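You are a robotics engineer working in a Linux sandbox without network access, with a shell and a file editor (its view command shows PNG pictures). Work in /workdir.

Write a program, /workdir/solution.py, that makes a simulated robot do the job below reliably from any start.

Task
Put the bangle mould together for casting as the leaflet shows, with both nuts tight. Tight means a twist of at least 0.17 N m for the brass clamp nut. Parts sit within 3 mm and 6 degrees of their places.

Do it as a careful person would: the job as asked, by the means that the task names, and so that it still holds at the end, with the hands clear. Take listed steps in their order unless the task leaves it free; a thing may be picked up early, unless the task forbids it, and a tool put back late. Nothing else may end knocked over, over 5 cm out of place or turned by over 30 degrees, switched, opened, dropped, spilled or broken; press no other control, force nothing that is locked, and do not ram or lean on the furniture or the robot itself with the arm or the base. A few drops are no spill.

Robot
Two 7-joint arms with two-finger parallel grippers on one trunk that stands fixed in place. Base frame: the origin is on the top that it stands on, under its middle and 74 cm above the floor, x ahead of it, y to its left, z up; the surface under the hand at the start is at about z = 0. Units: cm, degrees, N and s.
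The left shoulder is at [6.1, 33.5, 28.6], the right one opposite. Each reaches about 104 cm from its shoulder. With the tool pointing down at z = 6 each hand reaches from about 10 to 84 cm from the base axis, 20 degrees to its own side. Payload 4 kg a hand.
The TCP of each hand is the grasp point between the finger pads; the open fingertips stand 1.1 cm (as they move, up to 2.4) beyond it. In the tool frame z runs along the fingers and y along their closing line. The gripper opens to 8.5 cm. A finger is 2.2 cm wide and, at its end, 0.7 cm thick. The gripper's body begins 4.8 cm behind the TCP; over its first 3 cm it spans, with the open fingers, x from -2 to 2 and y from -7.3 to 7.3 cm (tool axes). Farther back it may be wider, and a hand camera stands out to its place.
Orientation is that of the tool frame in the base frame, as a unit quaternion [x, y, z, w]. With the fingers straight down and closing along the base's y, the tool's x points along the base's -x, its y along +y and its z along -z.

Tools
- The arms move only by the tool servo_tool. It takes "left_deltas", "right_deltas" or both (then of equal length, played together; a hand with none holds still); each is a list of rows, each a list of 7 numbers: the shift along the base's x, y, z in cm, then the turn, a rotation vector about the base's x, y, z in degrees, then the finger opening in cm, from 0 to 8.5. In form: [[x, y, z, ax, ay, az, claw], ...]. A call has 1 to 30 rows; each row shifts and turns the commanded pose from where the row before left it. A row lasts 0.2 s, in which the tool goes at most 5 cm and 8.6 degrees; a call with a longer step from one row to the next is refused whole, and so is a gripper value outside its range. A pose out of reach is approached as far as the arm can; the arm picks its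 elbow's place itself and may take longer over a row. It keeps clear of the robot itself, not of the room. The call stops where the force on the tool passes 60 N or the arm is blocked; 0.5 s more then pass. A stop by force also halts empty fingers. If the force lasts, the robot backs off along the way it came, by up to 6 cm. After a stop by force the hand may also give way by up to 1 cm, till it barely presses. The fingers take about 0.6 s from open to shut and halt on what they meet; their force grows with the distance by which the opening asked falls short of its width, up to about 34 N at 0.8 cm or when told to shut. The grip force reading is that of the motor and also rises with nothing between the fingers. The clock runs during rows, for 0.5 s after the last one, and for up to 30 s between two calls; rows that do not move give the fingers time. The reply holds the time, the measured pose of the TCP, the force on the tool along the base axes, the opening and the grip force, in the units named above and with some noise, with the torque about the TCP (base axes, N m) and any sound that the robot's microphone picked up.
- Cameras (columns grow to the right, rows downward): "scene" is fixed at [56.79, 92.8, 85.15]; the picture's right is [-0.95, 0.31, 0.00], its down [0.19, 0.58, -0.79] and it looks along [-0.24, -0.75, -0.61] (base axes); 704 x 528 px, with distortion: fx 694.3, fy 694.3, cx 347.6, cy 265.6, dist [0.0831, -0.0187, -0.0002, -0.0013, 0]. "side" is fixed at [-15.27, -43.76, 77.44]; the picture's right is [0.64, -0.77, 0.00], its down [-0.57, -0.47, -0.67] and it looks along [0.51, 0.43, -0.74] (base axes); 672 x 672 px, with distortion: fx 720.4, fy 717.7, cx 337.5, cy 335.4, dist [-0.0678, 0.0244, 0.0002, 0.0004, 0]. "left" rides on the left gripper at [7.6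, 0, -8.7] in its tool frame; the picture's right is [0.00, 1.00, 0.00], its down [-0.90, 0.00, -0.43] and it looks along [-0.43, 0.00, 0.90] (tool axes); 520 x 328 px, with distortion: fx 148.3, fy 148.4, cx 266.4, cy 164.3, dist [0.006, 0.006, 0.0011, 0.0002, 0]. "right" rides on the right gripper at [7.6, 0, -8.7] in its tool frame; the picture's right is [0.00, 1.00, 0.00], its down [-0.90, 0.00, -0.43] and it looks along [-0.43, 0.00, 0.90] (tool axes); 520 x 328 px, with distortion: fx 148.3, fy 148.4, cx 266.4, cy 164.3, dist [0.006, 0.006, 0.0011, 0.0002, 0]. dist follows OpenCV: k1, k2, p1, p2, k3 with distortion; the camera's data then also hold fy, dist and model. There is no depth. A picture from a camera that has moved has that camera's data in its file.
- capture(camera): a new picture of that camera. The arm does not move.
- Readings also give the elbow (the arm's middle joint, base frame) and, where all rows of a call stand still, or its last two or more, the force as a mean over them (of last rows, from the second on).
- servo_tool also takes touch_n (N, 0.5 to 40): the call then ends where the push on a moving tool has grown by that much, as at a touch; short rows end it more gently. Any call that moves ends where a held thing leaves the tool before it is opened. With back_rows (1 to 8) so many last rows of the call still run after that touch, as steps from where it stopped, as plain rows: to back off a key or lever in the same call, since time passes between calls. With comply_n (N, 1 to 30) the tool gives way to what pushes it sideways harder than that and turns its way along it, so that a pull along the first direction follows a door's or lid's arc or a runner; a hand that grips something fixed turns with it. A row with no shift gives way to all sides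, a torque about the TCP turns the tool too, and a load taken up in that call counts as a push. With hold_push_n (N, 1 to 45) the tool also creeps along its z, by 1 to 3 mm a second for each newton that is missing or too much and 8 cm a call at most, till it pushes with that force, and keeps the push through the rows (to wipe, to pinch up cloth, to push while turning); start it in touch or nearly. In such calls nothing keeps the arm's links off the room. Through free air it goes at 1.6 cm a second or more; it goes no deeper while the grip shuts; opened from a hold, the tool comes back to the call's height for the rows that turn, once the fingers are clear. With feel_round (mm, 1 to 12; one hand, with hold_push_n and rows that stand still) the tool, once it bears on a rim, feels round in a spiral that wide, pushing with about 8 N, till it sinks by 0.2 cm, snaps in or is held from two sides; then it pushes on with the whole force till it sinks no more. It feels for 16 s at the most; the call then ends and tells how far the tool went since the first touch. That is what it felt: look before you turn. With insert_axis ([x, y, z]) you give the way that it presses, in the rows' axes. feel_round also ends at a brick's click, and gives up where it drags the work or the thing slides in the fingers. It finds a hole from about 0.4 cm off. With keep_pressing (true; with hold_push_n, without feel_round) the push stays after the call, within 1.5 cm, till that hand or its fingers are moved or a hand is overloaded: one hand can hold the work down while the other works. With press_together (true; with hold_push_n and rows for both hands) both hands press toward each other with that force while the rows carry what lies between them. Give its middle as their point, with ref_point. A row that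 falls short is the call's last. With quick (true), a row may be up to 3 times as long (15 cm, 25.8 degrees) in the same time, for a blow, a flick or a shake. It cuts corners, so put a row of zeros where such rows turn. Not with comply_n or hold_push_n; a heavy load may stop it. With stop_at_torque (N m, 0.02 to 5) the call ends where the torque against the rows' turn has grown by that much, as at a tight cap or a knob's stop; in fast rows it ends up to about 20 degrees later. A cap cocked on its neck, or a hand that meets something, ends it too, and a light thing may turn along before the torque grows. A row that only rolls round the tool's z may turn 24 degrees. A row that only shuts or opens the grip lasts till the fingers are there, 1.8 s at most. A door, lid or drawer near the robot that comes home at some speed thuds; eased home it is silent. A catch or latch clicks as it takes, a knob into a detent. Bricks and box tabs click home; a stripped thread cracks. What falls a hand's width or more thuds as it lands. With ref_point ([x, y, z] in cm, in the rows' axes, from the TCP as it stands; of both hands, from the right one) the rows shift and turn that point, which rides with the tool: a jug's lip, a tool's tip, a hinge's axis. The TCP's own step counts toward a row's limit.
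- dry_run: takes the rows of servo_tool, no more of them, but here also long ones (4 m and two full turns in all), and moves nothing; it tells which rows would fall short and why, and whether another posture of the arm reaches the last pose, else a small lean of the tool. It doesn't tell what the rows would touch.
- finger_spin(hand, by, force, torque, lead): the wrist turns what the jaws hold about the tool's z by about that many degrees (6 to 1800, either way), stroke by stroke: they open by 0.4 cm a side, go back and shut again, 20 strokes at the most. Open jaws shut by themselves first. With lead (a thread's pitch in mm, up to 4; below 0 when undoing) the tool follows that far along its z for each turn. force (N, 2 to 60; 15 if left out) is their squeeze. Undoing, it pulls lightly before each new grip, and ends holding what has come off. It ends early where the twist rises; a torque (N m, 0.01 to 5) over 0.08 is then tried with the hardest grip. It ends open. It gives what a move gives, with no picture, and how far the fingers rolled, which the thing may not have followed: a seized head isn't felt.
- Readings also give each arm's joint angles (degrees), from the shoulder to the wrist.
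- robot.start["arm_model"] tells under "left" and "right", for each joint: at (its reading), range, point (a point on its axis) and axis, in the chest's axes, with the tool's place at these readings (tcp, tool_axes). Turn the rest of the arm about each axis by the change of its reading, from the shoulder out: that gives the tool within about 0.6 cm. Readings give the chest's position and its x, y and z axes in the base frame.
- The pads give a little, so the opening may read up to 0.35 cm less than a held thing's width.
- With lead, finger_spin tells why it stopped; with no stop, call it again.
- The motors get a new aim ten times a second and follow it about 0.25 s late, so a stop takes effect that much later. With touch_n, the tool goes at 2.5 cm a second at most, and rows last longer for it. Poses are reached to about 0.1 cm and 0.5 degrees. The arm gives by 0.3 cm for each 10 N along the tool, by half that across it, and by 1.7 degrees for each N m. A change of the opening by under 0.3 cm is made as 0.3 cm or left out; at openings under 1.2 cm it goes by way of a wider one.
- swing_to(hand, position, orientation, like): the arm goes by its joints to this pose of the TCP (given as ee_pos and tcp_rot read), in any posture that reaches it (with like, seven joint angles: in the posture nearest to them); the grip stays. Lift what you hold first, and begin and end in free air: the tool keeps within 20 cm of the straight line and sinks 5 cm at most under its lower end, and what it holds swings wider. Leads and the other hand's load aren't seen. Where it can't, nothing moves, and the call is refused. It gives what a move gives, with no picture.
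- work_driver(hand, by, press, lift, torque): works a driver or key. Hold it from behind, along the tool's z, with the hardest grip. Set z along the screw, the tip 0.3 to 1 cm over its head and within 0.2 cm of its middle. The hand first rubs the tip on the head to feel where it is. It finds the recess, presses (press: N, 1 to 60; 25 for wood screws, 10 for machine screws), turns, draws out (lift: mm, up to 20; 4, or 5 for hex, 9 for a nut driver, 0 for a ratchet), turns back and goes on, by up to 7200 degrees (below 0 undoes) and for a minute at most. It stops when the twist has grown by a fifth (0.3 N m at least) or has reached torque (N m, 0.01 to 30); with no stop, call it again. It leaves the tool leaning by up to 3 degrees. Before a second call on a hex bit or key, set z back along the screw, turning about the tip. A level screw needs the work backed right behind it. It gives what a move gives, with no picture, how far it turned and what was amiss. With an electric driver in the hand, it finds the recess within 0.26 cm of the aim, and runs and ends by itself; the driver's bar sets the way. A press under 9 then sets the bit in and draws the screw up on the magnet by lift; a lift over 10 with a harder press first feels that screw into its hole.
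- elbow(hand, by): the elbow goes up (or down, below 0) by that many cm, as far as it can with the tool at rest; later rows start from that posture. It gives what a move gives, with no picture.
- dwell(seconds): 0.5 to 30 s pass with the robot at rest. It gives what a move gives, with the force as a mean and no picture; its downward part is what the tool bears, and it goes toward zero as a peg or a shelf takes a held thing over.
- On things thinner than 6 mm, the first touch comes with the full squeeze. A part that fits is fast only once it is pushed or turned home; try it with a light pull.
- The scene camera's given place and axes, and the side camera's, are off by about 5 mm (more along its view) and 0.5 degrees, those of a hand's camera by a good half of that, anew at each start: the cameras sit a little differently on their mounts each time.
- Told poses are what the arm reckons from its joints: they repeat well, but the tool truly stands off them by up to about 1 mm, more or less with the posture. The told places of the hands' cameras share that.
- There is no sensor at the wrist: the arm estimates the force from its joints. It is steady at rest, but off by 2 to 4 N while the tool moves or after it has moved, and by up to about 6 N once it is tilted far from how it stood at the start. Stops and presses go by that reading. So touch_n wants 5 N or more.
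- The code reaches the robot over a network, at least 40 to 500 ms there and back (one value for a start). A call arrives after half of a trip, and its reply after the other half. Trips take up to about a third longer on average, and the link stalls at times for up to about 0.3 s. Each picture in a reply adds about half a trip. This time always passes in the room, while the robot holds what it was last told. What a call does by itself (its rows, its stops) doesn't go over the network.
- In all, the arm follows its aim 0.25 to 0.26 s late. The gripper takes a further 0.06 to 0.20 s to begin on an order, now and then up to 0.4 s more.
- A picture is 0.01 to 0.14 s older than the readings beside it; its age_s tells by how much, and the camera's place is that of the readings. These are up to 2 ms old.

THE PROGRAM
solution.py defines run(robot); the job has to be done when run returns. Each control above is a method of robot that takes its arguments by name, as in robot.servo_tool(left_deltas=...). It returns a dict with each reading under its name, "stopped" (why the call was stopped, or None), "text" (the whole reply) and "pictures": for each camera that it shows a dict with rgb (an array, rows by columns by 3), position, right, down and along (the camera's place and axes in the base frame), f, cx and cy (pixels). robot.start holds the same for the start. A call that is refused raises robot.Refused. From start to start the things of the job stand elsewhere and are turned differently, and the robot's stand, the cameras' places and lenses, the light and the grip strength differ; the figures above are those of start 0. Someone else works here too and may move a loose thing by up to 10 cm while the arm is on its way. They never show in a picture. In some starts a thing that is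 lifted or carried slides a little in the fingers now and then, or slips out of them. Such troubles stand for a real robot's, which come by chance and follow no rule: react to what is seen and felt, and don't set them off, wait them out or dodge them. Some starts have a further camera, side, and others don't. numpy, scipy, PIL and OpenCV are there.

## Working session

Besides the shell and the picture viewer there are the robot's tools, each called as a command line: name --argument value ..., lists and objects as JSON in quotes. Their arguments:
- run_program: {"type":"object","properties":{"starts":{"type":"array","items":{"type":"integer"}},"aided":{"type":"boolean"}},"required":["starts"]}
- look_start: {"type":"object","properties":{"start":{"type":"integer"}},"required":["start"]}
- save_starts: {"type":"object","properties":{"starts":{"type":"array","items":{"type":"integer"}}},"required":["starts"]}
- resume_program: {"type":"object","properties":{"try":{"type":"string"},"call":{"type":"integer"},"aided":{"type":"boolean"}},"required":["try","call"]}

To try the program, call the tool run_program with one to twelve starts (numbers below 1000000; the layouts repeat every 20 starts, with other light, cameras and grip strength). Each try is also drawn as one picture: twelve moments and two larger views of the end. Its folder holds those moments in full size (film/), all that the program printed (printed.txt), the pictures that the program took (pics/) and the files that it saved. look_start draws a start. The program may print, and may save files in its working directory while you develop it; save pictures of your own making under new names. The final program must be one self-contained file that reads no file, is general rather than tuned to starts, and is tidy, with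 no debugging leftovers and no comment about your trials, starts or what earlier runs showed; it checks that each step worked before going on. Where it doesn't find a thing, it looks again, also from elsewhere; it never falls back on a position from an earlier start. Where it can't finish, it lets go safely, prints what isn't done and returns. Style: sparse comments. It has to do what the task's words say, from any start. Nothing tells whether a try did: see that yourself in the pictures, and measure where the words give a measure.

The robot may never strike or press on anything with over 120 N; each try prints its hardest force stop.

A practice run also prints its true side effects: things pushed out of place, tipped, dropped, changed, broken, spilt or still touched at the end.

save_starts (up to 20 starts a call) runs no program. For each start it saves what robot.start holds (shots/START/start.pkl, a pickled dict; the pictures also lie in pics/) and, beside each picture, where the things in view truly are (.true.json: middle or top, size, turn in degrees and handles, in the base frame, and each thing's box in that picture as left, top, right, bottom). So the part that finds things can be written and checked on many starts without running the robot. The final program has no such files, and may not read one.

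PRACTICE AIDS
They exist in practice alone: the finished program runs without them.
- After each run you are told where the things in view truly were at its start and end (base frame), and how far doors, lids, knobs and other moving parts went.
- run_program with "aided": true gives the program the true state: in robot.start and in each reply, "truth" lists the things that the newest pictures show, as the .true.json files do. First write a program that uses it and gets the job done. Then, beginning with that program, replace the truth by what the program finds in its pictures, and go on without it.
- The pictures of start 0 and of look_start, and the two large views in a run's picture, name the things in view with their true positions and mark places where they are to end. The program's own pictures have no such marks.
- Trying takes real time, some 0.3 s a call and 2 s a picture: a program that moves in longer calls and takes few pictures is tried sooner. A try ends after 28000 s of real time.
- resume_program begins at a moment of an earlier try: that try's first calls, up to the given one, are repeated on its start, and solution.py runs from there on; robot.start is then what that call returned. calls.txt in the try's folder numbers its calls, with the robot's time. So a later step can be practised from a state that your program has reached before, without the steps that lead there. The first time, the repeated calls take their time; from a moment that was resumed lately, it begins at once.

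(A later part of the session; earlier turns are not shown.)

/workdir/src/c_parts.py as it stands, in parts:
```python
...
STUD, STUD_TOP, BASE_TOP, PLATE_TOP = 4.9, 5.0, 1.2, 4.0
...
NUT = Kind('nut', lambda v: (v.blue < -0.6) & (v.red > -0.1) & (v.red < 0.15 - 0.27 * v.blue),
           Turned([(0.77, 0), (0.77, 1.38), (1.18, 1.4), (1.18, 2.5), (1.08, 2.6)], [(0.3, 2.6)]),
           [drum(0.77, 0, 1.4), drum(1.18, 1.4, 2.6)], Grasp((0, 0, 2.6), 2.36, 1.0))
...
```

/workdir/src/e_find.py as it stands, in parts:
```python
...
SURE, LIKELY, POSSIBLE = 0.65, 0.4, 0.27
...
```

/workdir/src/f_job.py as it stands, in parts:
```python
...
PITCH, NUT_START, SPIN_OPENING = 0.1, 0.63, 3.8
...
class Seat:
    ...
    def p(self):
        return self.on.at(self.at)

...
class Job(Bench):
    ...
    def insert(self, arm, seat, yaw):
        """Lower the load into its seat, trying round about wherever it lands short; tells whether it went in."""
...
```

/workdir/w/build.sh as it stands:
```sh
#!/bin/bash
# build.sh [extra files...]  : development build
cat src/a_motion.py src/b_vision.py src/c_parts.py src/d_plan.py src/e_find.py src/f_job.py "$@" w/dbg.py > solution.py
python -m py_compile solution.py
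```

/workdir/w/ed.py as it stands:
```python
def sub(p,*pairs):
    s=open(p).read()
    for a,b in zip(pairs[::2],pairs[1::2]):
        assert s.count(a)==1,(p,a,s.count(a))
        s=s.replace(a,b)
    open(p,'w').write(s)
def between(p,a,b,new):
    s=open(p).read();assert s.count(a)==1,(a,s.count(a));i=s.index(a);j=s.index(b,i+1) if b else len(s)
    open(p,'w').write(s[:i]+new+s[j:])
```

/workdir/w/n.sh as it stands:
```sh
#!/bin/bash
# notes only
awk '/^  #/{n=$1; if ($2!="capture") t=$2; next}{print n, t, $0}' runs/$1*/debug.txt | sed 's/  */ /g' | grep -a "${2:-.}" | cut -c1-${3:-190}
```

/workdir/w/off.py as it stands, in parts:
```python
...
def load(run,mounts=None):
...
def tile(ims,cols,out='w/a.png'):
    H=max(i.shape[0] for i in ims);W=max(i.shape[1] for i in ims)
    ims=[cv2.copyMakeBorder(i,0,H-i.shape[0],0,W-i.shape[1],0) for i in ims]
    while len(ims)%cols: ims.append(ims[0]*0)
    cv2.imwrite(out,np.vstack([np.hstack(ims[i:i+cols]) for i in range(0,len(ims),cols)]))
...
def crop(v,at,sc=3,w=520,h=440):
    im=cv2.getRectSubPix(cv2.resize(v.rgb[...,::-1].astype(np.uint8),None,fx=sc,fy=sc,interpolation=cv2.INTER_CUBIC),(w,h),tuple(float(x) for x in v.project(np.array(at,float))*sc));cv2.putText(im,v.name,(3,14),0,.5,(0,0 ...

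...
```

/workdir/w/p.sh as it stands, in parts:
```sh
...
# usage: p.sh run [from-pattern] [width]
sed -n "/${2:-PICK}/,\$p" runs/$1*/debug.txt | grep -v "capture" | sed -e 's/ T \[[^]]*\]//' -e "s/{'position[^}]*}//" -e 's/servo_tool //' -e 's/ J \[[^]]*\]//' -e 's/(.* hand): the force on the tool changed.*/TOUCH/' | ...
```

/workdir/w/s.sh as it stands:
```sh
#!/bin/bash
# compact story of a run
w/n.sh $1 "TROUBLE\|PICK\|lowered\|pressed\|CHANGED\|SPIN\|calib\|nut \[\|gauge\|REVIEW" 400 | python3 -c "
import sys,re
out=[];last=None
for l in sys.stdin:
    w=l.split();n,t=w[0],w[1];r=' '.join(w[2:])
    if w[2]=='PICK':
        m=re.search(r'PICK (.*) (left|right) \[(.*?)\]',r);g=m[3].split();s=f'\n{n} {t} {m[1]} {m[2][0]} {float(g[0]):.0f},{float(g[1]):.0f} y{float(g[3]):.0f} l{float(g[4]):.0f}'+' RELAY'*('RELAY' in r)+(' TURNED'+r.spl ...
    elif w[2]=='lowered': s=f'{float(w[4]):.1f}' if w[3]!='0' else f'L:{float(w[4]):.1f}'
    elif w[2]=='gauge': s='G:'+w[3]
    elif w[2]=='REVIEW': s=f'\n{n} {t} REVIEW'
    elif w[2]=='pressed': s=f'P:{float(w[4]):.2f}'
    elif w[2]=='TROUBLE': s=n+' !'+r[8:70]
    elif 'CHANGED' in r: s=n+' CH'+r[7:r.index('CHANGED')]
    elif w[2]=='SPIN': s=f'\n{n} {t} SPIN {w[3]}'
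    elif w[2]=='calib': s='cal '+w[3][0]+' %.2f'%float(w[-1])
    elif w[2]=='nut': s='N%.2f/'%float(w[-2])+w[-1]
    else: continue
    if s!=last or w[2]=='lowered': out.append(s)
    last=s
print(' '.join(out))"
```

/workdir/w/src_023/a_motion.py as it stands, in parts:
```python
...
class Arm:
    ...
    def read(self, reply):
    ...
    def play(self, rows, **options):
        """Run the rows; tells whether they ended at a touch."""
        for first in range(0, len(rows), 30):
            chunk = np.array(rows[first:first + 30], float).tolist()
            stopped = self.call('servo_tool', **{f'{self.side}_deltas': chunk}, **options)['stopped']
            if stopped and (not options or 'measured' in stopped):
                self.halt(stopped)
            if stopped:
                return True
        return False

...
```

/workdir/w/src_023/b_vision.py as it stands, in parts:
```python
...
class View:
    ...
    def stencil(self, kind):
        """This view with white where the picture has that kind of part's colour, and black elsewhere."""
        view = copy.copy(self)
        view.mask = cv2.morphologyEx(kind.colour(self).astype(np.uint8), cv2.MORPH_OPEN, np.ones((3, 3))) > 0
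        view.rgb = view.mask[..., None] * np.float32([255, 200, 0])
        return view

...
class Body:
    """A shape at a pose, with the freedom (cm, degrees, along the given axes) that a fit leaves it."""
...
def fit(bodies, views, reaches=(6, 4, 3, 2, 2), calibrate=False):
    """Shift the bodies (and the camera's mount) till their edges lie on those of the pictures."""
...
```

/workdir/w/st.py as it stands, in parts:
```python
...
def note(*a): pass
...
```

```bash
cd /workdir; for s in 53 55 56 57 58 59; do echo "== $s"; w/s.sh 028_start$s; done
```

```text
== 53
cal l 0.96 cal r 0.97 
#33 104.6 core l 25,16 y135 l0 L:0.0 
#67 173.4 half shell l 35,13 y180 l0 L:0.5 0.5 0.5 0.0 P:0.51 
#114 252.2 half shell l 35,19 y180 l0 L:0.0 P:0.39 
#157 325.9 plate r 35,-32 y167 l0 #177 CH [0.06 0. 0.66] -0.0 0.63  L:-0.0 
#191 383.1 nut r 24,-45 y150 l10 G:-0.0 L:-0.1 
#226 445.0 nut r 22,-37 y165 l20 #238 !the fingers missed the nut 
#238 472.1 nut r 22,-37 y165 l20 #246 !the nut keeps moving 
#246 482.9 nut r 31,-36 y195 l0 G:-0.03 L:-0.0 
#283 543.0 SPIN left N4.65/0.59 N4.05/0.58 
#310 786.0 SPIN left N4.62/0.66 N4.04/0.61 
#336 1021.5 vent tube r 28,-21 y210 l0 #354 CH [0.01 0. 0.27] 0.0 0.71  #356 CH [-0. 0. -0.59] -0.0 0.83  G:0.04 L:-0.0 
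#372 1080.8 pouring cone r 23,-23 y210 l10 G:-0.03 L:-0.0 
#407 1135.2 REVIEW
== 55
cal l 0.97 cal r 0.95 
#33 104.1 core l 19,21 y135 l15 L:0.0 
#68 176.5 half shell l 28,15 y175 l0 #78 !something is in the way of the half shell 
#78 198.1 half shell l 28,22 y176 l0 #97 CH [-0.01 -0. 0.45] 0.0 0.81  L:0.0 P:0.05 
#117 261.4 half shell l 28,15 y175 l15 #123 !the half shell keeps moving 
#123 272.4 half shell r 22,16 y357 l0 L:0.0 P:0.51 
#166 343.2 plate r 29,-24 y179 l5 L:-0.0 
#199 399.9 nut r 23,-40 y165 l15 G:0.01 L:-0.0 
#234 460.7 nut r 21,-25 y255 l20 G:0.11 L:-0.0 
#269 520.5 SPIN left N4.52/0.62 N3.95/0.62 
#296 770.6 SPIN left N4.62/0.40 N3.95/0.34 
#320 1003.7 vent tube r 31,-33 y180 l0 G:-0.01 L:-0.0 
#356 1067.3 pouring cone r 22,-20 y225 l10 G:0.01 L:-0.0 
#391 1123.5 REVIEW
== 56
cal l 0.97 cal r 0.92 
#33 110.3 core l 23,15 y180 l0 L:0.0 
#67 189.4 half shell l 31,25 y100 l0 L:0.0 P:0.43 
#105 265.1 half shell l 35,17 y178 l0 L:0.0 P:0.49 
#147 333.7 plate r 33,-25 y249 l0 L:-0.0 
#181 394.0 nut r 34,-38 y120 l0 G:-0.03 L:-0.0 
#216 461.4 nut r 22,-38 y165 l20 G:0.01 L:-0.1 
#251 524.0 SPIN left N4.50/0.39 N3.93/0.35 
#276 766.7 SPIN right N4.59/0.46 N3.95/0.49 
#301 1006.8 vent tube r 26,-38 y165 l10 G:-0.04 L:0.7 0.8 0.8 -0.0 
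#345 1083.5 pouring cone r 24,-16 y300 l0 G:-0.01 L:-0.0 
#380 1148.7 REVIEW
== 57
cal l 0.95 cal r 0.97 
#33 98.2 core l 24,26 y165 l15 L:0.0 
#68 160.8 half shell l 35,34 y180 l0 L:0.0 P:0.46 
#106 217.5 half shell l 35,28 y180 l0 L:0.0 P:0.44 
#149 273.8 plate r 34,-13 y185 l0 L:-0.0 
#183 321.8 nut r 35,-23 y165 l0 G:0.0 L:-0.0 
#218 372.7 nut r 22,-23 y210 l15 G:-0.02 L:-0.0 
#253 428.3 SPIN right N4.56/0.27 N3.97/0.31 
#277 667.3 SPIN right N4.56/0.50 N3.90/0.51 
#301 894.4 vent tube r 30,-22 y165 l0 G:-0.01 L:-0.0 
#336 945.5 pouring cone r 26,-30 y195 l10 G:-0.0 L:-0.1 
#371 997.0 REVIEW
== 58
cal l 0.95 cal r 0.92 
#33 107.2 core l 19,22 y135 l20 L:-0.0 
#68 184.4 half shell l 30,23 y180 l0 #80 !the fingers missed the half shell 
#80 209.7 half shell l 30,23 y180 l0 #87 !the half shell keeps moving 
#87 221.4 half shell l 30,29 y180 l5 L:0.0 P:0.41 
#126 286.8 half shell l 23,22 y181 l15 L:0.0 P:1.98 #169 !the half shell did not stay in its place 
#169 352.5 half shell l 20,9 y195 l0 RELAY #188 !the half shell lies awkwardly 
#188 396.9 half shell l 31,31 y120 l0 L:0.5 0.5 0.0 P:0.42 
#242 479.9 plate r 30,-20 y180 l0 L:-0.0 
#276 536.5 nut r 24,-35 y180 l15 G:0.02 L:-0.1 
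#311 596.9 nut r 19,-28 y195 l25 G:-0.01 L:-0.1 
#346 655.9 SPIN left N4.62/0.61 N3.99/0.65 
#371 897.7 SPIN right N4.60/0.48 N3.99/0.49 
#396 1133.6 vent tube r 22,-21 y210 l10 G:-0.03 L:-0.0 
#431 1191.0 pouring cone r 18,-13 y240 l10 G:-0.08 L:-0.0 
#466 1246.2 REVIEW
== 59
cal l 0.97 cal r 0.94 
#33 102.4 core l 19,26 y150 l25 L:-0.0 
#68 178.0 half shell l 29,23 y181 l5 L:0.0 P:0.42 
#106 244.8 half shell l 25,35 y182 l15 L:0.0 P:0.41 
#149 313.9 plate r 30,-20 y180 l0 L:-0.0 
#184 369.7 nut r 31,-29 y225 l0 G:-0.01 L:0.0 
#219 430.5 nut r 22,-23 y255 l15 G:-0.01 L:-0.0 
#254 490.5 SPIN left N4.52/0.58 N3.93/0.62 
#281 734.0 SPIN right N4.56/0.48 N3.90/0.43 
#306 977.2 vent tube r 22,-19 y225 l10 G:-0.01 L:-0.0 
#341 1032.1 pouring cone r 26,-30 y195 l10 G:-0.0 L:-0.0 
#376 1086.3 REVIEW
```

```bash
cd /workdir; w/n.sh 028_start57 "nut \[\|track\|locate nut" 250 | tail -12; cat > /tmp/t.py <<'E'
exec(open('w/off.py').read())
ims=[]
for run,calls,at in(('028_start57',range(254,262),[29.5,5.4,5]),('028_start57',range(254,262),[29.8,15.2,5]),('028_start56',range(252,262),[36.7,2.5,5])):
    a,V,log=load(run)
    for c in calls:
        if c in V:
            v=V[c];im=crop(v,at,5,300,300);s=v.stencil(NUT);s.rgb=s.rgb*1;ims+=[im,crop(s,at,5,300,300)]
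tile(ims,6)
E
python /tmp/t.py
```

```text
#259 448.6 nut [-0. 0.04 -0.01] 4.563305444193922 0.27
#277 667.3 track plate [0.02 0.01 0. ] -0.17 m0.80 s0.72
#277 667.3 nut [-0.01 -0.02 -0.59] 3.972360812124863 0.31
#283 673.7 track plate [-0.01 -0.04 0. ] -0.21 m0.72 s0.70
#283 673.7 nut [0.03 0.13 0.06] 4.557113248465511 0.50
#301 894.4 track plate [ 0.04 -0.03 0. ] 0.32 m0.73 s0.70
#301 894.4 nut [-0.05 -0.03 -0.65] 3.9024325989096122 0.51
#322 925.4 track plate [-0.04 0. 0. ] -0.03 m0.74 s0.70
#336 945.5 track plate [-0. 0.01 0. ] 0.02 m0.72 s0.62
#357 976.4 track plate [0. 0.02 0. ] 0.15 m0.65 s0.57
#371 997.0 track plate [0.05 0.01 0. ] 0.03 m0.67 s0.53
#377 1006.6 track plate [-0.07 -0.04 0. ] -0.20 m0.76 s0.55
```

View /workdir/w/a.png

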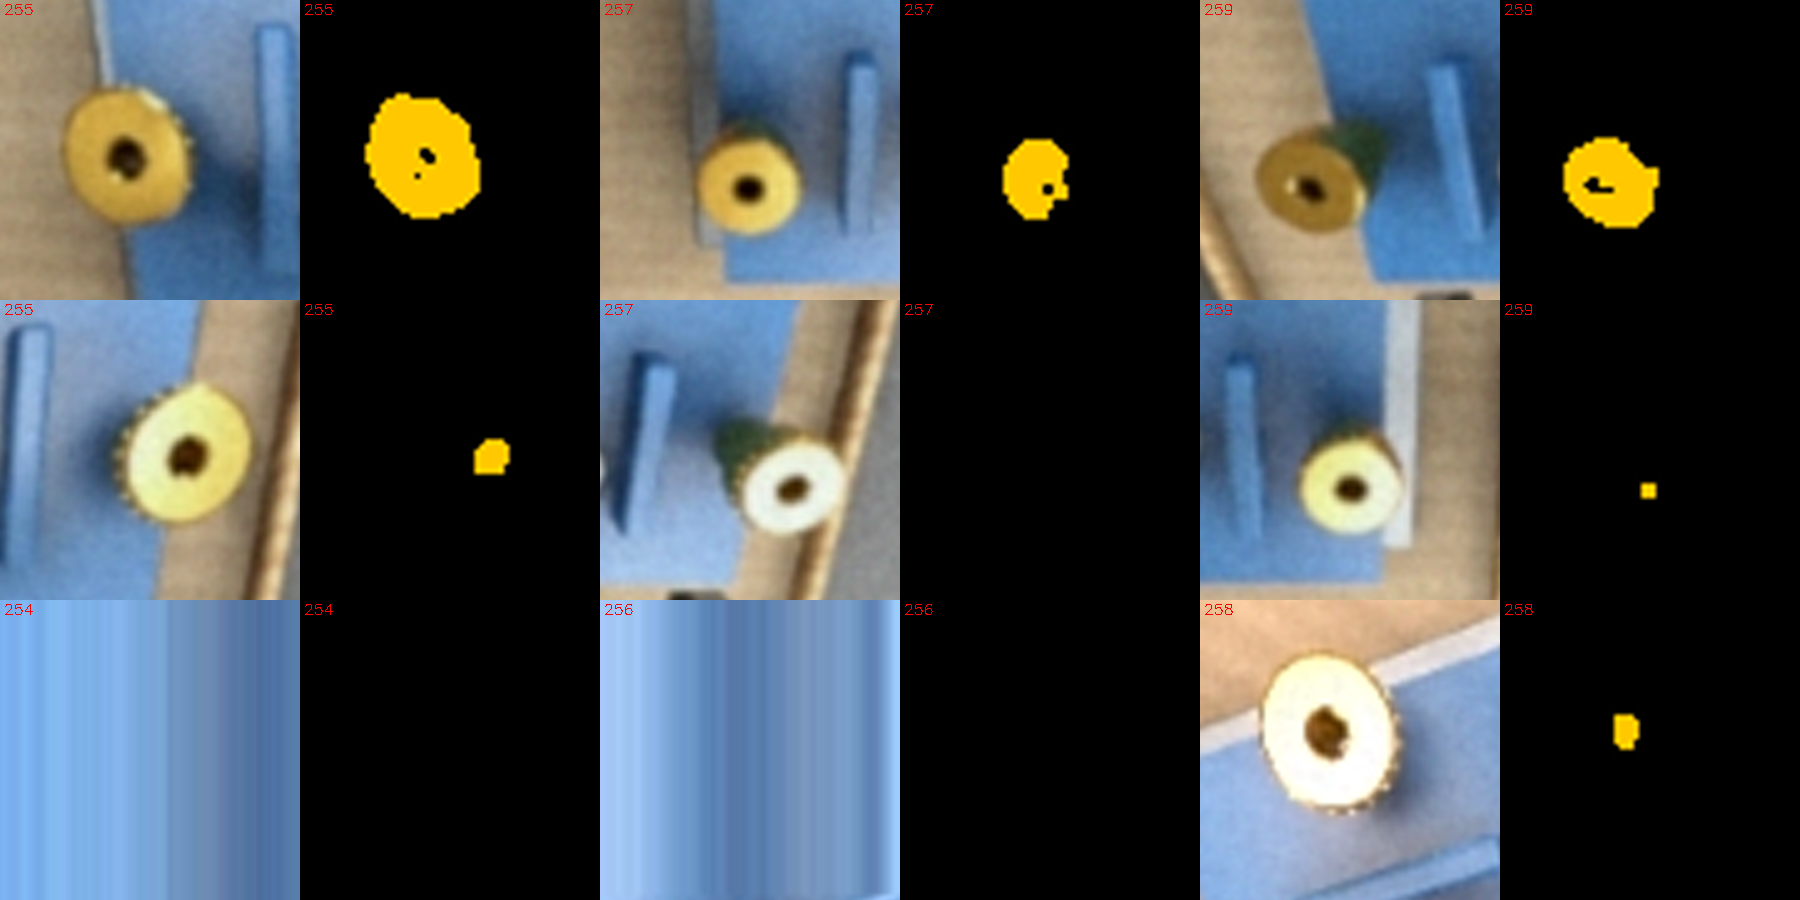

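```bash
cd /workdir; cat > w/t41.py <<'E'
exec(open('w/off.py').read())
import re
for run in sorted(os.path.basename(d) for d in glob.glob('runs/028*')+glob.glob('runs/023*')):
    a,V,log=load(run);n=0;out=[];spins=[]
    for l in open(f'runs/{run}/debug.txt'):
        if l.startswith('  #'): n=int(l.split()[0][1:])
        if l.startswith('SPIN'): xy=np.array(l.split('[')[1].split()[:2],float);spins.append(xy)
        if l.startswith('   nut ['):
            vs=[V[k] for k in sorted(V) if k<=n][-3:];best=[]
            for h in (0,NUT_START):
                b=Body(NUT.shape,np.r_[xy,4+h],np.eye(3),(.5,.5,.7,0,0,0));fit([b],vs,(4,3,2,2));best.append((b.match,b.p[2]))
            out.append('%.2f@%.2f'%max(best))
    n=0
    for l in open(f'runs/{run}/debug.txt'):
        if l.startswith('  #'): n=int(l.split()[0][1:])
        if l.startswith('PICK nut'): break
    vs=[V[k] for k in sorted(V) if k<=n][-3:]
    for xy in spins[:2]:
        best=[]
        for h in (0,NUT_START):
            b=Body(NUT.shape,np.r_[xy,4+h],np.eye(3),(.5,.5,.7,0,0,0));fit([b],vs,(4,3,2,2));best.append((b.match,b.p[2]))
        out.append('bare %.2f'%max(best)[0])
    print(run,*out)
E
python w/t41.py
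```

```text
023_start44 0.67@4.48 0.69@3.88 0.68@4.58 0.65@3.95 bare 0.20 bare 0.24
023_start45 0.67@4.51 0.66@3.88 0.66@4.48 0.63@3.98 bare 0.29 bare 0.29
023_start47 0.59@4.67 0.61@4.10 0.66@4.50 0.67@3.93 bare 0.30 bare 0.27
023_start48 0.55@4.47 0.62@3.90 0.68@4.60 0.70@3.99 bare 0.23 bare 0.19
023_start50 0.77@4.56 0.78@4.02 0.69@4.58 0.66@3.92 bare 0.25 bare 0.26
023_start52 0.69@4.64 0.71@4.08 0.67@4.58 0.67@4.02 bare 0.19 bare 0.30
028_start53 0.75@4.65 0.74@4.05 0.81@4.62 0.77@4.04 bare 0.26 bare 0.25
028_start55 0.76@4.51 0.76@3.95 0.59@4.61 0.61@3.95 bare 0.27 bare 0.22
028_start56 0.60@4.50 0.58@3.93 0.64@4.60 0.67@3.94 bare 0.25 bare 0.27
028_start57 0.66@4.56 0.69@3.97 0.63@4.56 0.65@3.91 bare 0.34 bare 0.33
028_start58 0.75@4.63 0.80@3.99 0.63@4.60 0.64@3.99 bare 0.33 bare 0.35
028_start59 0.69@4.52 0.72@3.94 0.64@4.56 0.60@3.90 bare 0.25 bare 0.22
```

```bash
cd /workdir; cat > /tmp/e.py <<'E'
import sys;sys.path.insert(0,'w')
from ed import *
between('src/f_job.py','''        stencils = [view.stencil(NUT) for view in views]
''','''            self.parts.remove(nut)
''','''        fits = [Body(NUT.shape, np.r_[nut.p[:2], PLATE_TOP + high], np.eye(3), (0.5, 0.5, 0.7, 0, 0, 0))
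                for high in (0, NUT_START)]
        fit(fits, views, (4, 3, 2, 2))
        seen = max(fits, key=lambda body: body.match)
        note('   nut', seen.p - nut.p, seen.p[2], f'{seen.match:.2f}')
        if seen.match < LIKELY or np.linalg.norm((seen.p - nut.p)[:2]) > 0.5:
''')
E
python /tmp/e.py; grep -n -A16 "def nut_height" src/f_job.py; awk '/^  #126 /,/^  #170 /' runs/028_start58/debug.txt | grep -v capture | sed -e "s/{'position[^}]*}//" -e 's/servo_tool //' -e 's/ J \[[^]]*\]//' -e 's/(.* hand): the force on the tool changed.*/TOUCH/' | cut -c1-200 | tail -48
```

```text
518:    def nut_height(self, nut, views):
519-        """How far the nut stands above the plate."""
520-        self.track(views)
521-        fits = [Body(NUT.shape, np.r_[nut.p[:2], PLATE_TOP + high], np.eye(3), (0.5, 0.5, 0.7, 0, 0, 0))
522-                for high in (0, NUT_START)]
523-        fit(fits, views, (4, 3, 2, 2))
524-        seen = max(fits, key=lambda body: body.match)
525-        note('   nut', seen.p - nut.p, seen.p[2], f'{seen.match:.2f}')
526-        if seen.match < LIKELY or np.linalg.norm((seen.p - nut.p)[:2]) > 0.5:
527-            self.parts.remove(nut)
528-            raise Trouble('a nut is not to be seen on its stud')
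529-        nut.p = seen.p
530-        return nut.p[2] - PLATE_TOP
531-
532-    def review(self):
533-        """Look the finished mould over; what has left its port has to be fitted again."""
534-        plate = self.fitted(PLATE)[0]
  #134 301.6 l  [23.22, 21.61, 10.7] F [1.0, 1.1, 0.0] T [-0.02, 0.09, 0.02] w 3.44 0.0
  #135 305.0 l {'touch_n': 7} [23.27, 21.58, 4.93] F [1.7, 0.6, 0.4] T [0.0, 0.2, 0.06] w 3.44 0.1
  #136 307.0 l {'touch_n': 7} [23.27, 21.58, 3.89] F [-0.3, 0.5, 0.7] T [-0.16, -0.01, 0.16] w 3.44 0.1
  #137 308.6 l  [23.28, 21.58, 3.9] F [-0.1, 0.8, 2.6] T [-0.21, 0.09, 0.16] w 2.24 32.2
   in hand [-0.03  0.   -0.04] -0.0 0.83  [0.83 0.82]
  #139 310.7 l  [23.25, 21.58, 6.45] F [0.9, 1.1, -2.2] T [0.09, 0.05, 0.14] w 2.24 31.7
   in hand [-0.    0.    0.01] -0.0 0.79  [0.79 0.78]
   route 1.2 z14
  #141 312.9 l  [23.31, 21.64, 14.0] F [0.1, 0.2, -1.2] T [-0.02, -0.08, 0.03] w 2.24 31.2
  #142 316.2 swing_to l  [15.23, 1.26, 14.04] F [2.0, 1.3, -0.4] T [-0.28, 0.33, -0.16] w 2.24 32.2
  #143 317.4 l  [15.12, 1.26, 11.4] F [1.0, -0.2, -1.1] T [0.12, 0.16, 0.08] w 2.24 31.6
   in hand [-0.01  0.   -0.01] -0.0 0.79  [0.79 0.79]
  #145 319.7 l  [22.75, 0.34, 11.4] F [0.7, 0.6, -1.2] T [-0.04, 0.09, 0.14] w 2.24 31.3
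   in hand [-0.01  0.   -0.01] -0.0 0.80  [0.8 0.8]
  #147 322.0 l  [19.99, 8.88, 11.36] F [1.6, -0.9, -0.7] T [0.05, 0.21, -0.09] w 2.24 31.7
   in hand [-0.01  0.   -0.01] -0.0 0.75  [0.75 0.75]
   track base [-0.02 -0.04  0.  ] -0.40 m0.79 s0.65
   shell [0.03 0.09 1.2 ] 0.95 m0.77
PLACE half shell [  19.96    8.88    5.9  -162.2    14.93] [ 44.9   28.71   0.   132.08 -28.06  29.13 -36.92]
  #149 324.3 l  [19.95, 8.94, 9.17] F [1.7, 0.4, 0.0] T [0.0, 0.23, -0.09] w 2.24 31.1
   in hand [-0.01  0.   -0.  ] -0.0 0.79  [0.79 0.79]
  #151 326.0 l  [19.97, 8.92, 9.19] F [1.6, 0.4, 0.1] T [-0.01, 0.2, -0.08] w 2.24 31.4
  #152 329.8 l {'touch_n': 7} [19.96, 8.82, 6.58] F [0.1, -0.4, 1.2] T [0.19, -0.08, -0.09] w 2.24 31.1
   lowered 0 0.0 [0. 0. 0.] 0.0
  #153 331.2 l  [19.99, 8.82, 6.36] F [0.2, 0.4, 2.8] T [-0.11, -0.13, 0.02] w 2.24 31.6
  #154 332.4 l  [19.98, 8.88, 6.37] F [0.3, 0.5, 2.2] T [-0.16, 0.04, -0.1] w 2.24 31.1
  #155 333.6 l  [19.96, 8.89, 6.36] F [-0.4, 1.0, 3.2] T [-0.15, 0.04, 0.21] w 2.24 31.8
  #156 334.8 l  [19.96, 8.82, 6.21] F [-0.7, 0.3, 2.2] T [-0.12, 0.13, 0.01] w 2.24 31.5
  #157 336.0 l  [19.93, 8.83, 6.04] F [-0.8, 1.0, 5.3] T [-0.09, 0.05, 0.19] w 2.24 31.5
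  #158 337.2 l  [19.93, 8.82, 6.03] F [-0.6, 0.4, 3.4] T [-0.07, 0.05, 0.14] w 2.24 32.1
  #159 339.2 l  [19.93, 8.83, 6.03] F [1.0, 0.4, -0.3] T [0.07, 0.25, 0.11] w 3.04 0.0
  #160 340.7 l  [19.99, 8.86, 7.77] F [1.0, 1.0, 0.0] T [-0.19, 0.24, 0.05] w 3.04 0.0
  #161 342.3 l  [19.99, 8.85, 7.76] F [1.7, 0.5, 0.2] T [0.0, 0.29, 0.04] w 1.32 0.1
  #162 344.2 l {'touch_n': 7} [19.93, 8.82, 7.28] F [0.2, 0.5, 1.7] T [0.04, -0.03, 0.03] w 1.32 0.0 stopped in row 5 TOUCH
   pressed 0 1.980103666322294
  #163 346.2 l  [19.91, 8.88, 11.75] F [1.2, 0.3, -0.8] T [0.04, 0.17, 0.01] w 1.32 0.2
   route 1.3 z11
  #164 347.9 swing_to l  [15.07, 1.24, 10.9] F [0.9, 0.7, -0.6] T [-0.01, 0.19, -0.06] w 1.32 0.1
  #166 350.2 l  [22.77, 0.36, 10.93] F [0.5, 1.4, 0.8] T [-0.09, 0.16, -0.05] w 8.53 0.1
  #168 352.5 l  [19.92, 8.87, 10.89] F [1.8, 0.7, -0.8] T [-0.15, 0.18, -0.06] w 8.53 0.1
   track base [-0.02  0.    0.  ] -0.14 m0.74 s0.52
   shell [-0.18 -0.16  1.2 ] 0.63 m0.31
   shell [-0.03  0.1   1.2 ] 2.21 m0.77
   locate half shell [19.97  7.4   3.55] t6 y104.8 r0.88 m0.83 c0.95; [19.97  7.4   3.55] t6 y104.8 r0.80 m0.83 c0.95;
TROUBLE the half shell did not stay in its place
PICK half shell left [ 19.52   8.84   5.71 194.78   0.  ] [ 60.45  25.42   0.   136.76  -0.01  17.82 -75.22] RELAY 
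   route 1.3 z11
  #170 359.6 swing_to l  [21.86, 0.12, 10.72] F [0.8, 0.1, 0.0] T [-0.1, 0.04, -0.07] w 8.53 0.0
```

```bash
cd /workdir; w/build.sh; cat > w/chk.py <<'E'
# compact verdict from pasted truth is not available offline; story only
E
rm w/chk.py; ls runs/028_start58; head -c 600 runs/028_start58/printed.txt; du -sh runs; df -h . | tail -1
```

```text
calls.txt
debug.txt
film
film.png
log.pkl
pics
printed.txt
solution.py
The mould is put together and both nuts are tight.
1.7G	runs
/dev/vda        252G  3.2G   78G   4% /
```

run_program --starts '[60,61,62,63,69,71]'

```text
start 60: the program ran to its end; ended at 1137 s after 473 calls; force stops 0; side effects: none; picture: runs/029_start60/film.png
truly, at the start (base frame, cm): mould base plate middle [34.7, 2.3, 2.5], turned -111.0 degrees; mould core middle [22.7, 24.3, 3.2], turned 8.0 degrees; pink half shell middle [33.5, 30.0, 1.5], turned 176.0 degrees; pink half shell middle [32.8, 19.4, 1.5], turned 79.0 degrees; blue mould plate middle [34.8, -20.0, 1.6], turned -90.0 degrees; orange pouring cone middle [23.3, -13.5, 3.1], turned -90.0 degrees; green vent tube middle [24.5, -29.0, 2.5], turned 173.0 degrees; brass clamp nut middle [30.2, -32.5, 1.3], turned 23.0 degrees; brass clamp nut middle [29.1, -11.1, 1.8], turned 4.0 degrees; leaflet middle [55.8, 6.5, 13.3], turned -94.0 degrees; grey felt tray middle [29.9, 25.3, 0.6], turned -101.0 degrees; black felt tray middle [30.8, -20.0, 0.9], turned -90.0 degrees
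truly, at the end (base frame, cm): mould base plate middle [34.7, 2.3, 2.5], turned -112.0 degrees; mould core middle [34.7, 2.2, 3.9], turned -8.0 degrees; pink half shell middle [33.6, -0.5, 2.2], turned -112.0 degrees; pink half shell middle [35.8, 5.0, 2.2], turned 67.0 degrees; blue mould plate middle [34.7, 2.3, 4.3], turned -112.0 degrees; orange pouring cone middle [37.9, 1.0, 5.3], turned -90.0 degrees; green vent tube middle [31.5, 3.6, 5.2], turned -53.0 degrees; brass clamp nut middle [32.9, -2.3, 5.3], turned 78.0 degrees; brass clamp nut middle [36.5, 6.8, 5.3], turned 45.0 degrees; grey felt tray middle [29.9, 25.3, 0.6], turned -101.0 degrees; black felt tray middle [30.8, -20.0, 0.9], turned -90.0 degrees; leaflet middle [55.8, 6.5, 13.3], turned -94.0 degrees
The mould is put together and both nuts are tight.

start 61: the program ran to its end; ended at 1058 s after 382 calls; force stops 0; side effects: none; picture: runs/029_start61/film.png
truly, at the start (base frame, cm): mould base plate middle [26.1, -2.9, 2.5], turned 17.0 degrees; mould core middle [22.7, 22.0, 3.2], turned -100.0 degrees; pink half shell middle [33.9, 24.3, 1.5], turned 66.0 degrees; pink half shell middle [31.9, 15.2, 1.5], turned 80.0 degrees; blue mould plate middle [34.8, -25.0, 1.6], turned -90.0 degrees; orange pouring cone middle [25.8, -18.1, 2.6], turned 38.0 degrees; green vent tube middle [31.5, -33.5, 2.5], turned -170.0 degrees; brass clamp nut middle [23.3, -28.2, 1.8], turned -90.0 degrees; brass clamp nut middle [25.1, -37.7, 1.3], turned 28.0 degrees; leaflet middle [56.2, -8.8, 13.3], turned -86.0 degrees; black felt tray middle [30.8, -25.0, 0.9], turned -90.0 degrees
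truly, at the end (base frame, cm): mould base plate middle [26.1, -2.9, 2.5], turned 17.0 degrees; mould core middle [26.1, -2.9, 3.9], turned -129.0 degrees; pink half shell middle [28.9, -2.1, 2.2], turned 18.0 degrees; pink half shell middle [23.3, -3.7, 2.2], turned -163.0 degrees; blue mould plate middle [26.1, -3.0, 4.3], turned 17.0 degrees; orange pouring cone middle [25.1, 0.4, 5.3], turned 24.0 degrees; green vent tube middle [27.1, -6.2, 5.2], turned -139.0 degrees; brass clamp nut middle [21.4, -4.3, 5.3], turned -124.0 degrees; brass clamp nut middle [30.8, -1.5, 5.3], turned 42.0 degrees; black felt tray middle [30.8, -25.0, 0.9], turned -90.0 degrees; grey felt tray middle [28.9, 21.0, 0.6], turned -100.0 degrees; leaflet middle [56.2, -8.8, 13.3], turned -86.0 degrees
The mould is put together and both nuts are tight.

start 62: the program ran to its end; ended at 1169 s after 452 calls; force stops 0; side effects: none; picture: runs/029_start62/film.png
truly, at the start (base frame, cm): mould base plate middle [28.4, 8.7, 2.5], turned 73.0 degrees; mould core middle [18.6, 27.4, 3.2], turned 94.0 degrees; pink half shell middle [30.9, 35.6, 1.5], turned -179.0 degrees; pink half shell middle [29.5, 25.8, 1.5], turned 92.0 degrees; blue mould plate middle [29.8, -15.0, 1.6], turned -90.0 degrees; orange pouring cone middle [27.6, -23.7, 2.6], turned -178.0 degrees; green vent tube middle [23.6, -29.7, 2.0], turned -131.0 degrees; brass clamp nut middle [17.5, -24.1, 1.8], turned 125.0 degrees; brass clamp nut middle [22.4, -16.6, 1.8], turned 93.0 degrees; leaflet middle [52.3, 7.1, 13.3], turned -90.0 degrees; black felt tray middle [25.8, -15.0, 0.9], turned -90.0 degrees; grey felt tray middle [25.3, 30.8, 0.6], turned -88.0 degrees
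truly, at the end (base frame, cm): mould base plate middle [28.4, 8.7, 2.5], turned 73.0 degrees; mould core middle [28.4, 8.7, 3.9], turned 79.0 degrees; pink half shell middle [29.2, 11.5, 2.2], turned 73.0 degrees; pink half shell middle [27.5, 5.9, 2.2], turned -107.0 degrees; blue mould plate middle [28.4, 8.7, 4.3], turned -107.0 degrees; orange pouring cone middle [31.7, 7.7, 5.3], turned 139.0 degrees; green vent tube middle [25.1, 9.7, 5.2], turned -134.0 degrees; brass clamp nut middle [29.8, 13.4, 5.3], turned 91.0 degrees; brass clamp nut middle [27.0, 4.0, 5.3], turned 103.0 degrees; grey felt tray middle [25.3, 30.8, 0.6], turned -88.0 degrees; black felt tray middle [25.8, -15.0, 0.9], turned -90.0 degrees; leaflet middle [52.3, 7.1, 13.3], turned -90.0 degrees
The mould is put together and both nuts are tight.

start 63: the program ran to its end; ended at 1061 s after 379 calls; force stops 0; side effects: none; picture: runs/029_start63/film.png
truly, at the start (base frame, cm): mould base plate middle [36.5, -2.2, 2.5], turned 134.0 degrees; mould core middle [28.2, 19.7, 3.2], turned -85.0 degrees; pink half shell middle [38.6, 25.0, 1.5], turned 101.0 degrees; pink half shell middle [38.8, 15.4, 1.5], turned 95.0 degrees; blue mould plate middle [39.8, -25.0, 1.6], turned -90.0 degrees; orange pouring cone middle [31.7, -17.2, 2.6], turned 81.0 degrees; green vent tube middle [32.4, -22.0, 1.1], turned -89.0 degrees; brass clamp nut middle [32.6, -38.0, 1.3], turned -70.0 degrees; brass clamp nut middle [27.8, -31.1, 1.8], turned -89.0 degrees; leaflet middle [61.6, -3.9, 13.3], turned -86.0 degrees; black felt tray middle [35.8, -25.0, 0.9], turned -90.0 degrees; grey felt tray middle [34.4, 20.2, 0.6], turned -85.0 degrees
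truly, at the end (base frame, cm): mould base plate middle [36.5, -2.2, 2.5], turned 134.0 degrees; mould core middle [36.5, -2.3, 3.9], turned -124.0 degrees; pink half shell middle [34.5, -0.1, 2.2], turned 134.0 degrees; pink half shell middle [38.6, -4.4, 2.2], turned -46.0 degrees; blue mould plate middle [36.5, -2.2, 4.3], turned -46.0 degrees; orange pouring cone middle [39.0, 0.2, 5.3], turned 65.0 degrees; green vent tube middle [34.1, -4.6, 5.2], turned -173.0 degrees; brass clamp nut middle [39.9, -5.7, 5.3], turned -170.0 degrees; brass clamp nut middle [33.1, 1.3, 5.3], turned 33.0 degrees; black felt tray middle [35.8, -25.0, 0.9], turned -90.0 degrees; grey felt tray middle [34.4, 20.2, 0.6], turned -85.0 degrees
The mould is put together and both nuts are tight.

start 69: the program ran to its end; ended at 1228 s after 407 calls; force stops 0; side effects: none; picture: runs/029_start69/film.png
truly, at the start (base frame, cm): mould base plate middle [27.0, 14.7, 2.5], turned 172.0 degrees; mould core middle [18.6, 34.9, 3.2], turned -94.0 degrees; pink half shell middle [29.1, 39.4, 1.5], turned -94.0 degrees; pink half shell middle [28.4, 29.0, 1.5], turned 86.0 degrees; blue mould plate middle [29.0, -7.8, 1.6], turned -88.0 degrees; orange pouring cone middle [19.7, -4.1, 2.6], turned 79.0 degrees; green vent tube middle [28.5, -23.1, 2.0], turned 49.0 degrees; brass clamp nut middle [18.6, -24.1, 1.3], turned 34.0 degrees; brass clamp nut middle [18.9, -17.0, 1.8], turned -121.0 degrees; leaflet middle [49.6, 16.8, 13.3], turned -93.0 degrees; grey felt tray middle [24.8, 34.5, 0.6], turned -94.0 degrees; black felt tray middle [25.0, -7.9, 0.9], turned -88.0 degrees
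truly, at the end (base frame, cm): mould base plate middle [27.0, 14.7, 2.5], turned 173.0 degrees; mould core middle [27.0, 14.7, 3.9], turned -169.0 degrees; pink half shell middle [24.1, 15.0, 2.2], turned 173.0 degrees; pink half shell middle [30.0, 14.3, 2.2], turned -7.0 degrees; blue mould plate middle [27.0, 14.6, 4.3], turned -7.0 degrees; orange pouring cone middle [27.4, 18.1, 5.3], turned -41.0 degrees; green vent tube middle [26.6, 11.3, 5.2], turned 65.0 degrees; brass clamp nut middle [22.2, 15.3, 5.3], turned -17.0 degrees; brass clamp nut middle [31.9, 14.0, 5.3], turned -175.0 degrees; grey felt tray middle [24.8, 34.5, 0.6], turned -94.0 degrees; leaflet middle [49.6, 16.8, 13.3], turned -93.0 degrees; black felt tray middle [25.0, -7.9, 0.9], turned -88.0 degrees
The mould is put together and both nuts are tight.

start 71: the program ran to its end; ended at 1441 s after 547 calls; force stops 0; side effects: none; picture: runs/029_start71/film.png
truly, at the start (base frame, cm): mould base plate middle [18.9, 6.7, 2.5], turned -54.0 degrees; mould core middle [18.6, 31.7, 3.2], turned -97.0 degrees; pink half shell middle [29.4, 35.6, 1.5], turned -97.0 degrees; pink half shell middle [28.1, 25.3, 1.5], turned 83.0 degrees; blue mould plate middle [29.8, -15.0, 1.6], turned -90.0 degrees; orange pouring cone middle [17.3, -29.6, 2.1], turned -31.0 degrees; green vent tube middle [20.3, -28.0, 0.6], turned -6.0 degrees; brass clamp nut middle [21.2, -22.3, 1.8], turned 27.0 degrees; brass clamp nut middle [22.1, -13.2, 1.8], turned -130.0 degrees; leaflet middle [52.8, 6.8, 13.3], turned -91.0 degrees; black felt tray middle [25.8, -15.0, 0.9], turned -90.0 degrees; grey felt tray middle [24.8, 30.9, 0.6], turned -97.0 degrees
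truly, at the end (base frame, cm): mould base plate middle [18.9, 6.7, 2.5], turned -55.0 degrees; mould core middle [18.9, 6.7, 3.9], turned -157.0 degrees; pink half shell middle [20.6, 4.3, 2.2], turned -55.0 degrees; pink half shell middle [17.3, 9.0, 2.2], turned 125.0 degrees; blue mould plate middle [18.9, 6.7, 4.3], turned 125.0 degrees; orange pouring cone middle [16.1, 4.6, 5.3], turned 68.0 degrees; green vent tube middle [21.7, 8.7, 5.2], turned -98.0 degrees; brass clamp nut middle [16.1, 10.7, 5.3], turned -69.0 degrees; brass clamp nut middle [21.7, 2.7, 5.3], turned -51.0 degrees; grey felt tray middle [24.8, 30.9, 0.6], turned -97.0 degrees; black felt tray middle [25.8, -14.9, 0.9], turned -90.0 degrees; leaflet middle [52.8, 6.8, 13.3], turned -91.0 degrees
The mould is put together and both nuts are tight.
```

```bash
cd /workdir; for s in 60 61 62 63 69 71; do echo "== $s"; w/s.sh 029_start$s | grep -a '!\|CH\|RELAY\|L:0\.[2-9]\|P:[1-9]\|TURNED\|N4\|cal'; done
```

```text
== 60
cal l 0.95 cal r 0.94 
#68 162.6 half shell l 32,30 y446 l0 #78 !something is in the way of the half shell 
#116 240.4 half shell l 32,30 y446 l15 #123 !the half shell keeps moving 
#123 251.9 half shell l 34,29 y446 l15 #143 CH [-0.01 -0. -0.01] -2.2 0.89  L:0.0 P:1.74 #168 !the half shell did not stay in its place 
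#168 309.0 half shell l 33,-2 y159 l0 RELAY #187 !the half shell lies awkwardly 
#187 348.7 half shell l 36,28 y180 l0 L:0.5 0.5 0.0 P:0.46 
#239 410.4 plate r 35,-20 y180 l0 #257 CH [-0. 0. 0.41] -0.0 0.74  L:-0.1 
#345 556.9 SPIN left N4.53/0.64 N3.99/0.62 
#370 786.9 SPIN right N4.51/0.66 N3.98/0.64 
== 61
cal l 0.97 cal r 0.97 
#148 299.2 plate r 35,-25 y180 l0 #166 CH [0.1 0. 0.02] -1.4 0.79  L:0.1 
#252 460.5 SPIN left N4.58/0.81 N3.96/0.78 
#279 703.1 SPIN left N4.62/0.72 N3.99/0.72 
== 62
cal l 0.95 cal r 0.92 
#68 175.9 half shell l 29,36 y-89 l15 L:0.4 0.4 0.0 P:0.38 
#114 243.3 half shell l 29,28 y183 l5 #129 !the left arm: stopped in row 3 (left hand): the held thing lef 
#144 288.3 half shell l 29,28 y182 l5 #161 !the left arm: stopped (left hand): the held thing left the too 
#177 367.3 half shell l 31,25 y156 l0 L:0.4 0.0 P:0.34 
#327 597.6 SPIN right N4.57/0.61 N4.01/0.64 
#351 830.8 SPIN right N4.56/0.63 N3.97/0.63 
== 63
cal l 0.97 cal r 0.95 
#33 99.8 core l 28,20 y180 l0 #57 CH [-0.02 0. 0.67] 0.0 0.83  L:-0.0 
#67 179.1 half shell l 39,17 y185 l0 #84 CH [-0. 0. 0.51] 0.0 0.73  L:0.0 P:-0.05 
#104 237.2 half shell l 38,27 y191 l0 #125 CH [-0. 0. 0.52] 0.0 0.78  L:0.0 P:-0.07 
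#146 299.7 plate r 40,-25 y180 l0 #168 CH [0.1 0. 0.25] -0.9 0.86  L:0.0 
#250 461.9 SPIN right N4.61/0.71 N4.02/0.72 
#274 690.1 SPIN left N4.64/0.64 N4.07/0.62 
== 69
cal l 0.97 cal r 0.95 
#33 110.3 core l 19,35 y195 l25 #40 !the core is not where it was 
#53 179.0 core l 21,40 y210 l20 #72 CH [ 0.15 -0. 0.43] 0.0 0.90  L:0.0 
#167 400.8 plate r 29,-8 y182 l0 #185 CH [0.03 0. 0.4 ] -0.8 0.76  L:0.2 0.3 -0.0 
#280 603.3 SPIN right N4.58/0.68 N4.05/0.67 
#304 842.5 SPIN right N4.57/0.68 N3.90/0.69 
== 71
cal l 0.22 cal r 0.90 cal l 0.96 
#128 292.1 half shell l 26,28 y173 l10 L:0.0 P:1.87 #171 !the half shell did not stay in its place 
#171 353.3 half shell l 16,10 y213 l0 RELAY #190 !the half shell lies awkwardly 
#190 395.9 half shell l 31,36 y120 l0 L:0.5 0.0 P:0.48 
#241 465.6 plate r 30,-15 y-0 l0 #263 CH [ 0.12 -0. 0. ] -1.2 0.76  L:0.1 
#345 636.9 SPIN left N4.52/0.82 N4.00/0.80 
#370 867.6 SPIN right N4.58/0.59 N3.95/0.62 
#395 1105.8 vent tube r 21,-29 y-146 l25 RELAY TURNED-50 #406 !something is in the way of the vent tube 
#406 1136.1 vent tube r 21,-29 y-147 l40 RELAY TURNED-50 #418 !something is in the way of the vent tube 
#418 1165.4 vent tube r 21,-30 y133 l40 RELAY TURNED50 #434 CH [0.19 0. 0.23] -0.0 0.54  #440 !the vent tube lies awkwardly 
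#476 1289.8 pouring cone r 18,-30 y180 l30 #484 !the pouring cone is not where it was 
#498 1335.9 pouring cone r 17,-29 y-31 l-40 G:-0.06 L:0.7 -0.0 
```

```bash
cd /workdir; w/s.sh 029_start71 | tail -9 | cut -c1-260; w/n.sh 029_start71 "locate vent\|locate pour" 190 | tail -12; cat > /tmp/t.py <<'E'
exec(open('w/off.py').read())
a,V,log=load('029_start71');ks=[k for k in V if 396<=k<=486]
print(ks)
ims=[]
for k in ks:
    v=V[k]
    if v.arm.side=='right' and v.tool_p[1]<-18: ims.append(crop(v,[19,-29,1],3,380,330))
tile(ims,5)
E
python /tmp/t.py
```

```text
#345 636.9 SPIN left N4.52/0.82 N4.00/0.80 
#370 867.6 SPIN right N4.58/0.59 N3.95/0.62 
#395 1105.8 vent tube r 21,-29 y-146 l25 RELAY TURNED-50 #406 !something is in the way of the vent tube 
#406 1136.1 vent tube r 21,-29 y-147 l40 RELAY TURNED-50 #418 !something is in the way of the vent tube 
#418 1165.4 vent tube r 21,-30 y133 l40 RELAY TURNED50 #434 CH [0.19 0. 0.23] -0.0 0.54  #440 !the vent tube lies awkwardly 
#440 1222.2 vent tube r 31,-13 y60 l-35 G:0.08 L:-0.0 
#476 1289.8 pouring cone r 18,-30 y180 l30 #484 !the pouring cone is not where it was 
#498 1335.9 pouring cone r 17,-29 y-31 l-40 G:-0.06 L:0.7 -0.0 
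#537 1422.0 REVIEW
#55 158.6 locate pouring cone [ 17.35 -29.58 2.39] t0 y0.0 r0.71 m0.71 c0.80; [ 17.34 -29.58 2.38] t0 y0.0 r0.71 m0.71 c0.80;
#402 1125.1 locate vent tube [ 20.29 -27.96 0.59] t90 y-96.9 r0.89 m0.76 c0.89; [ 20.29 -27.96 0.59] t90 y-96.9 r0.80 m0.76 c0.87;
#414 1154.7 locate vent tube [ 20.29 -27.99 0.61] t90 y-96.7 r0.82 m0.68 c0.93; [ 20.29 -27.99 0.62] t90 y-96.7 r0.75 m0.69 c0.94;
#426 1184.6 locate vent tube [ 20.24 -27.99 0.56] t90 y-95.9 r0.93 m0.79 c0.92; [ 20.23 -27.99 0.56] t90 y-95.7 r0.84 m0.78 c0.93;
#447 1239.5 locate vent tube [ 29.7 -15.25 1.14] t90 y59.7 r0.93 m0.85 c0.81; [ 29.7 -15.26 1.14] t90 y59.7 r0.93 m0.85 c0.81;
#476 1289.8 locate vent tube [21.69 8.71 5.18] t0 y125.3 r0.72 m0.62 c0.83; [21.69 8.71 5.18] t0 y0.0 r0.64 m0.63 c0.82;
#484 1309.7 locate pouring cone [ 17.28 -29.52 2.37] t0 y0.0 r0.18 m0.30 c0.38; [ 17.24 -29.61 3.54] t0 y0.0 r0.17 m0.29 c0.23;
#498 1335.9 locate pouring cone [ 14.93 -27.88 1.15] t76 y-31.0 r0.76 m0.78 c0.76; [ 14.9 -27.9 1.08] t74 y-30.7 r0.70 m0.78 c0.76;
#503 1364.2 locate pouring cone [ 14.93 -27.91 0.92] t76 y-30.4 r1.02 m0.88 c0.92; [ 14.94 -27.91 0.94] t76 y-30.5 r1.02 m0.88 c0.92;
#537 1422.0 locate pouring cone [16.05 4.64 5.53] t0 y125.3 r0.63 m0.64 c0.63; [16.05 4.64 5.53] t0 y0.0 r0.56 m0.64 c0.63;
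#544 1436.2 locate vent tube [21.78 8.65 5.16] t0 y125.3 r0.90 m0.87 c0.71; [21.78 8.65 5.17] t0 y125.3 r0.90 m0.87 c0.70;
#544 1436.2 locate pouring cone [16.13 4.58 5.54] t0 y125.3 r0.79 m0.74 c0.74; [15.96 4.6 6.65] t0 y125.3 r0.35 m0.37 c0.61;
[398, 400, 402, 410, 412, 414, 422, 424, 426, 432, 434, 443, 445, 447, 453, 455, 458, 460, 462, 472, 474, 476, 480, 482, 484]
```

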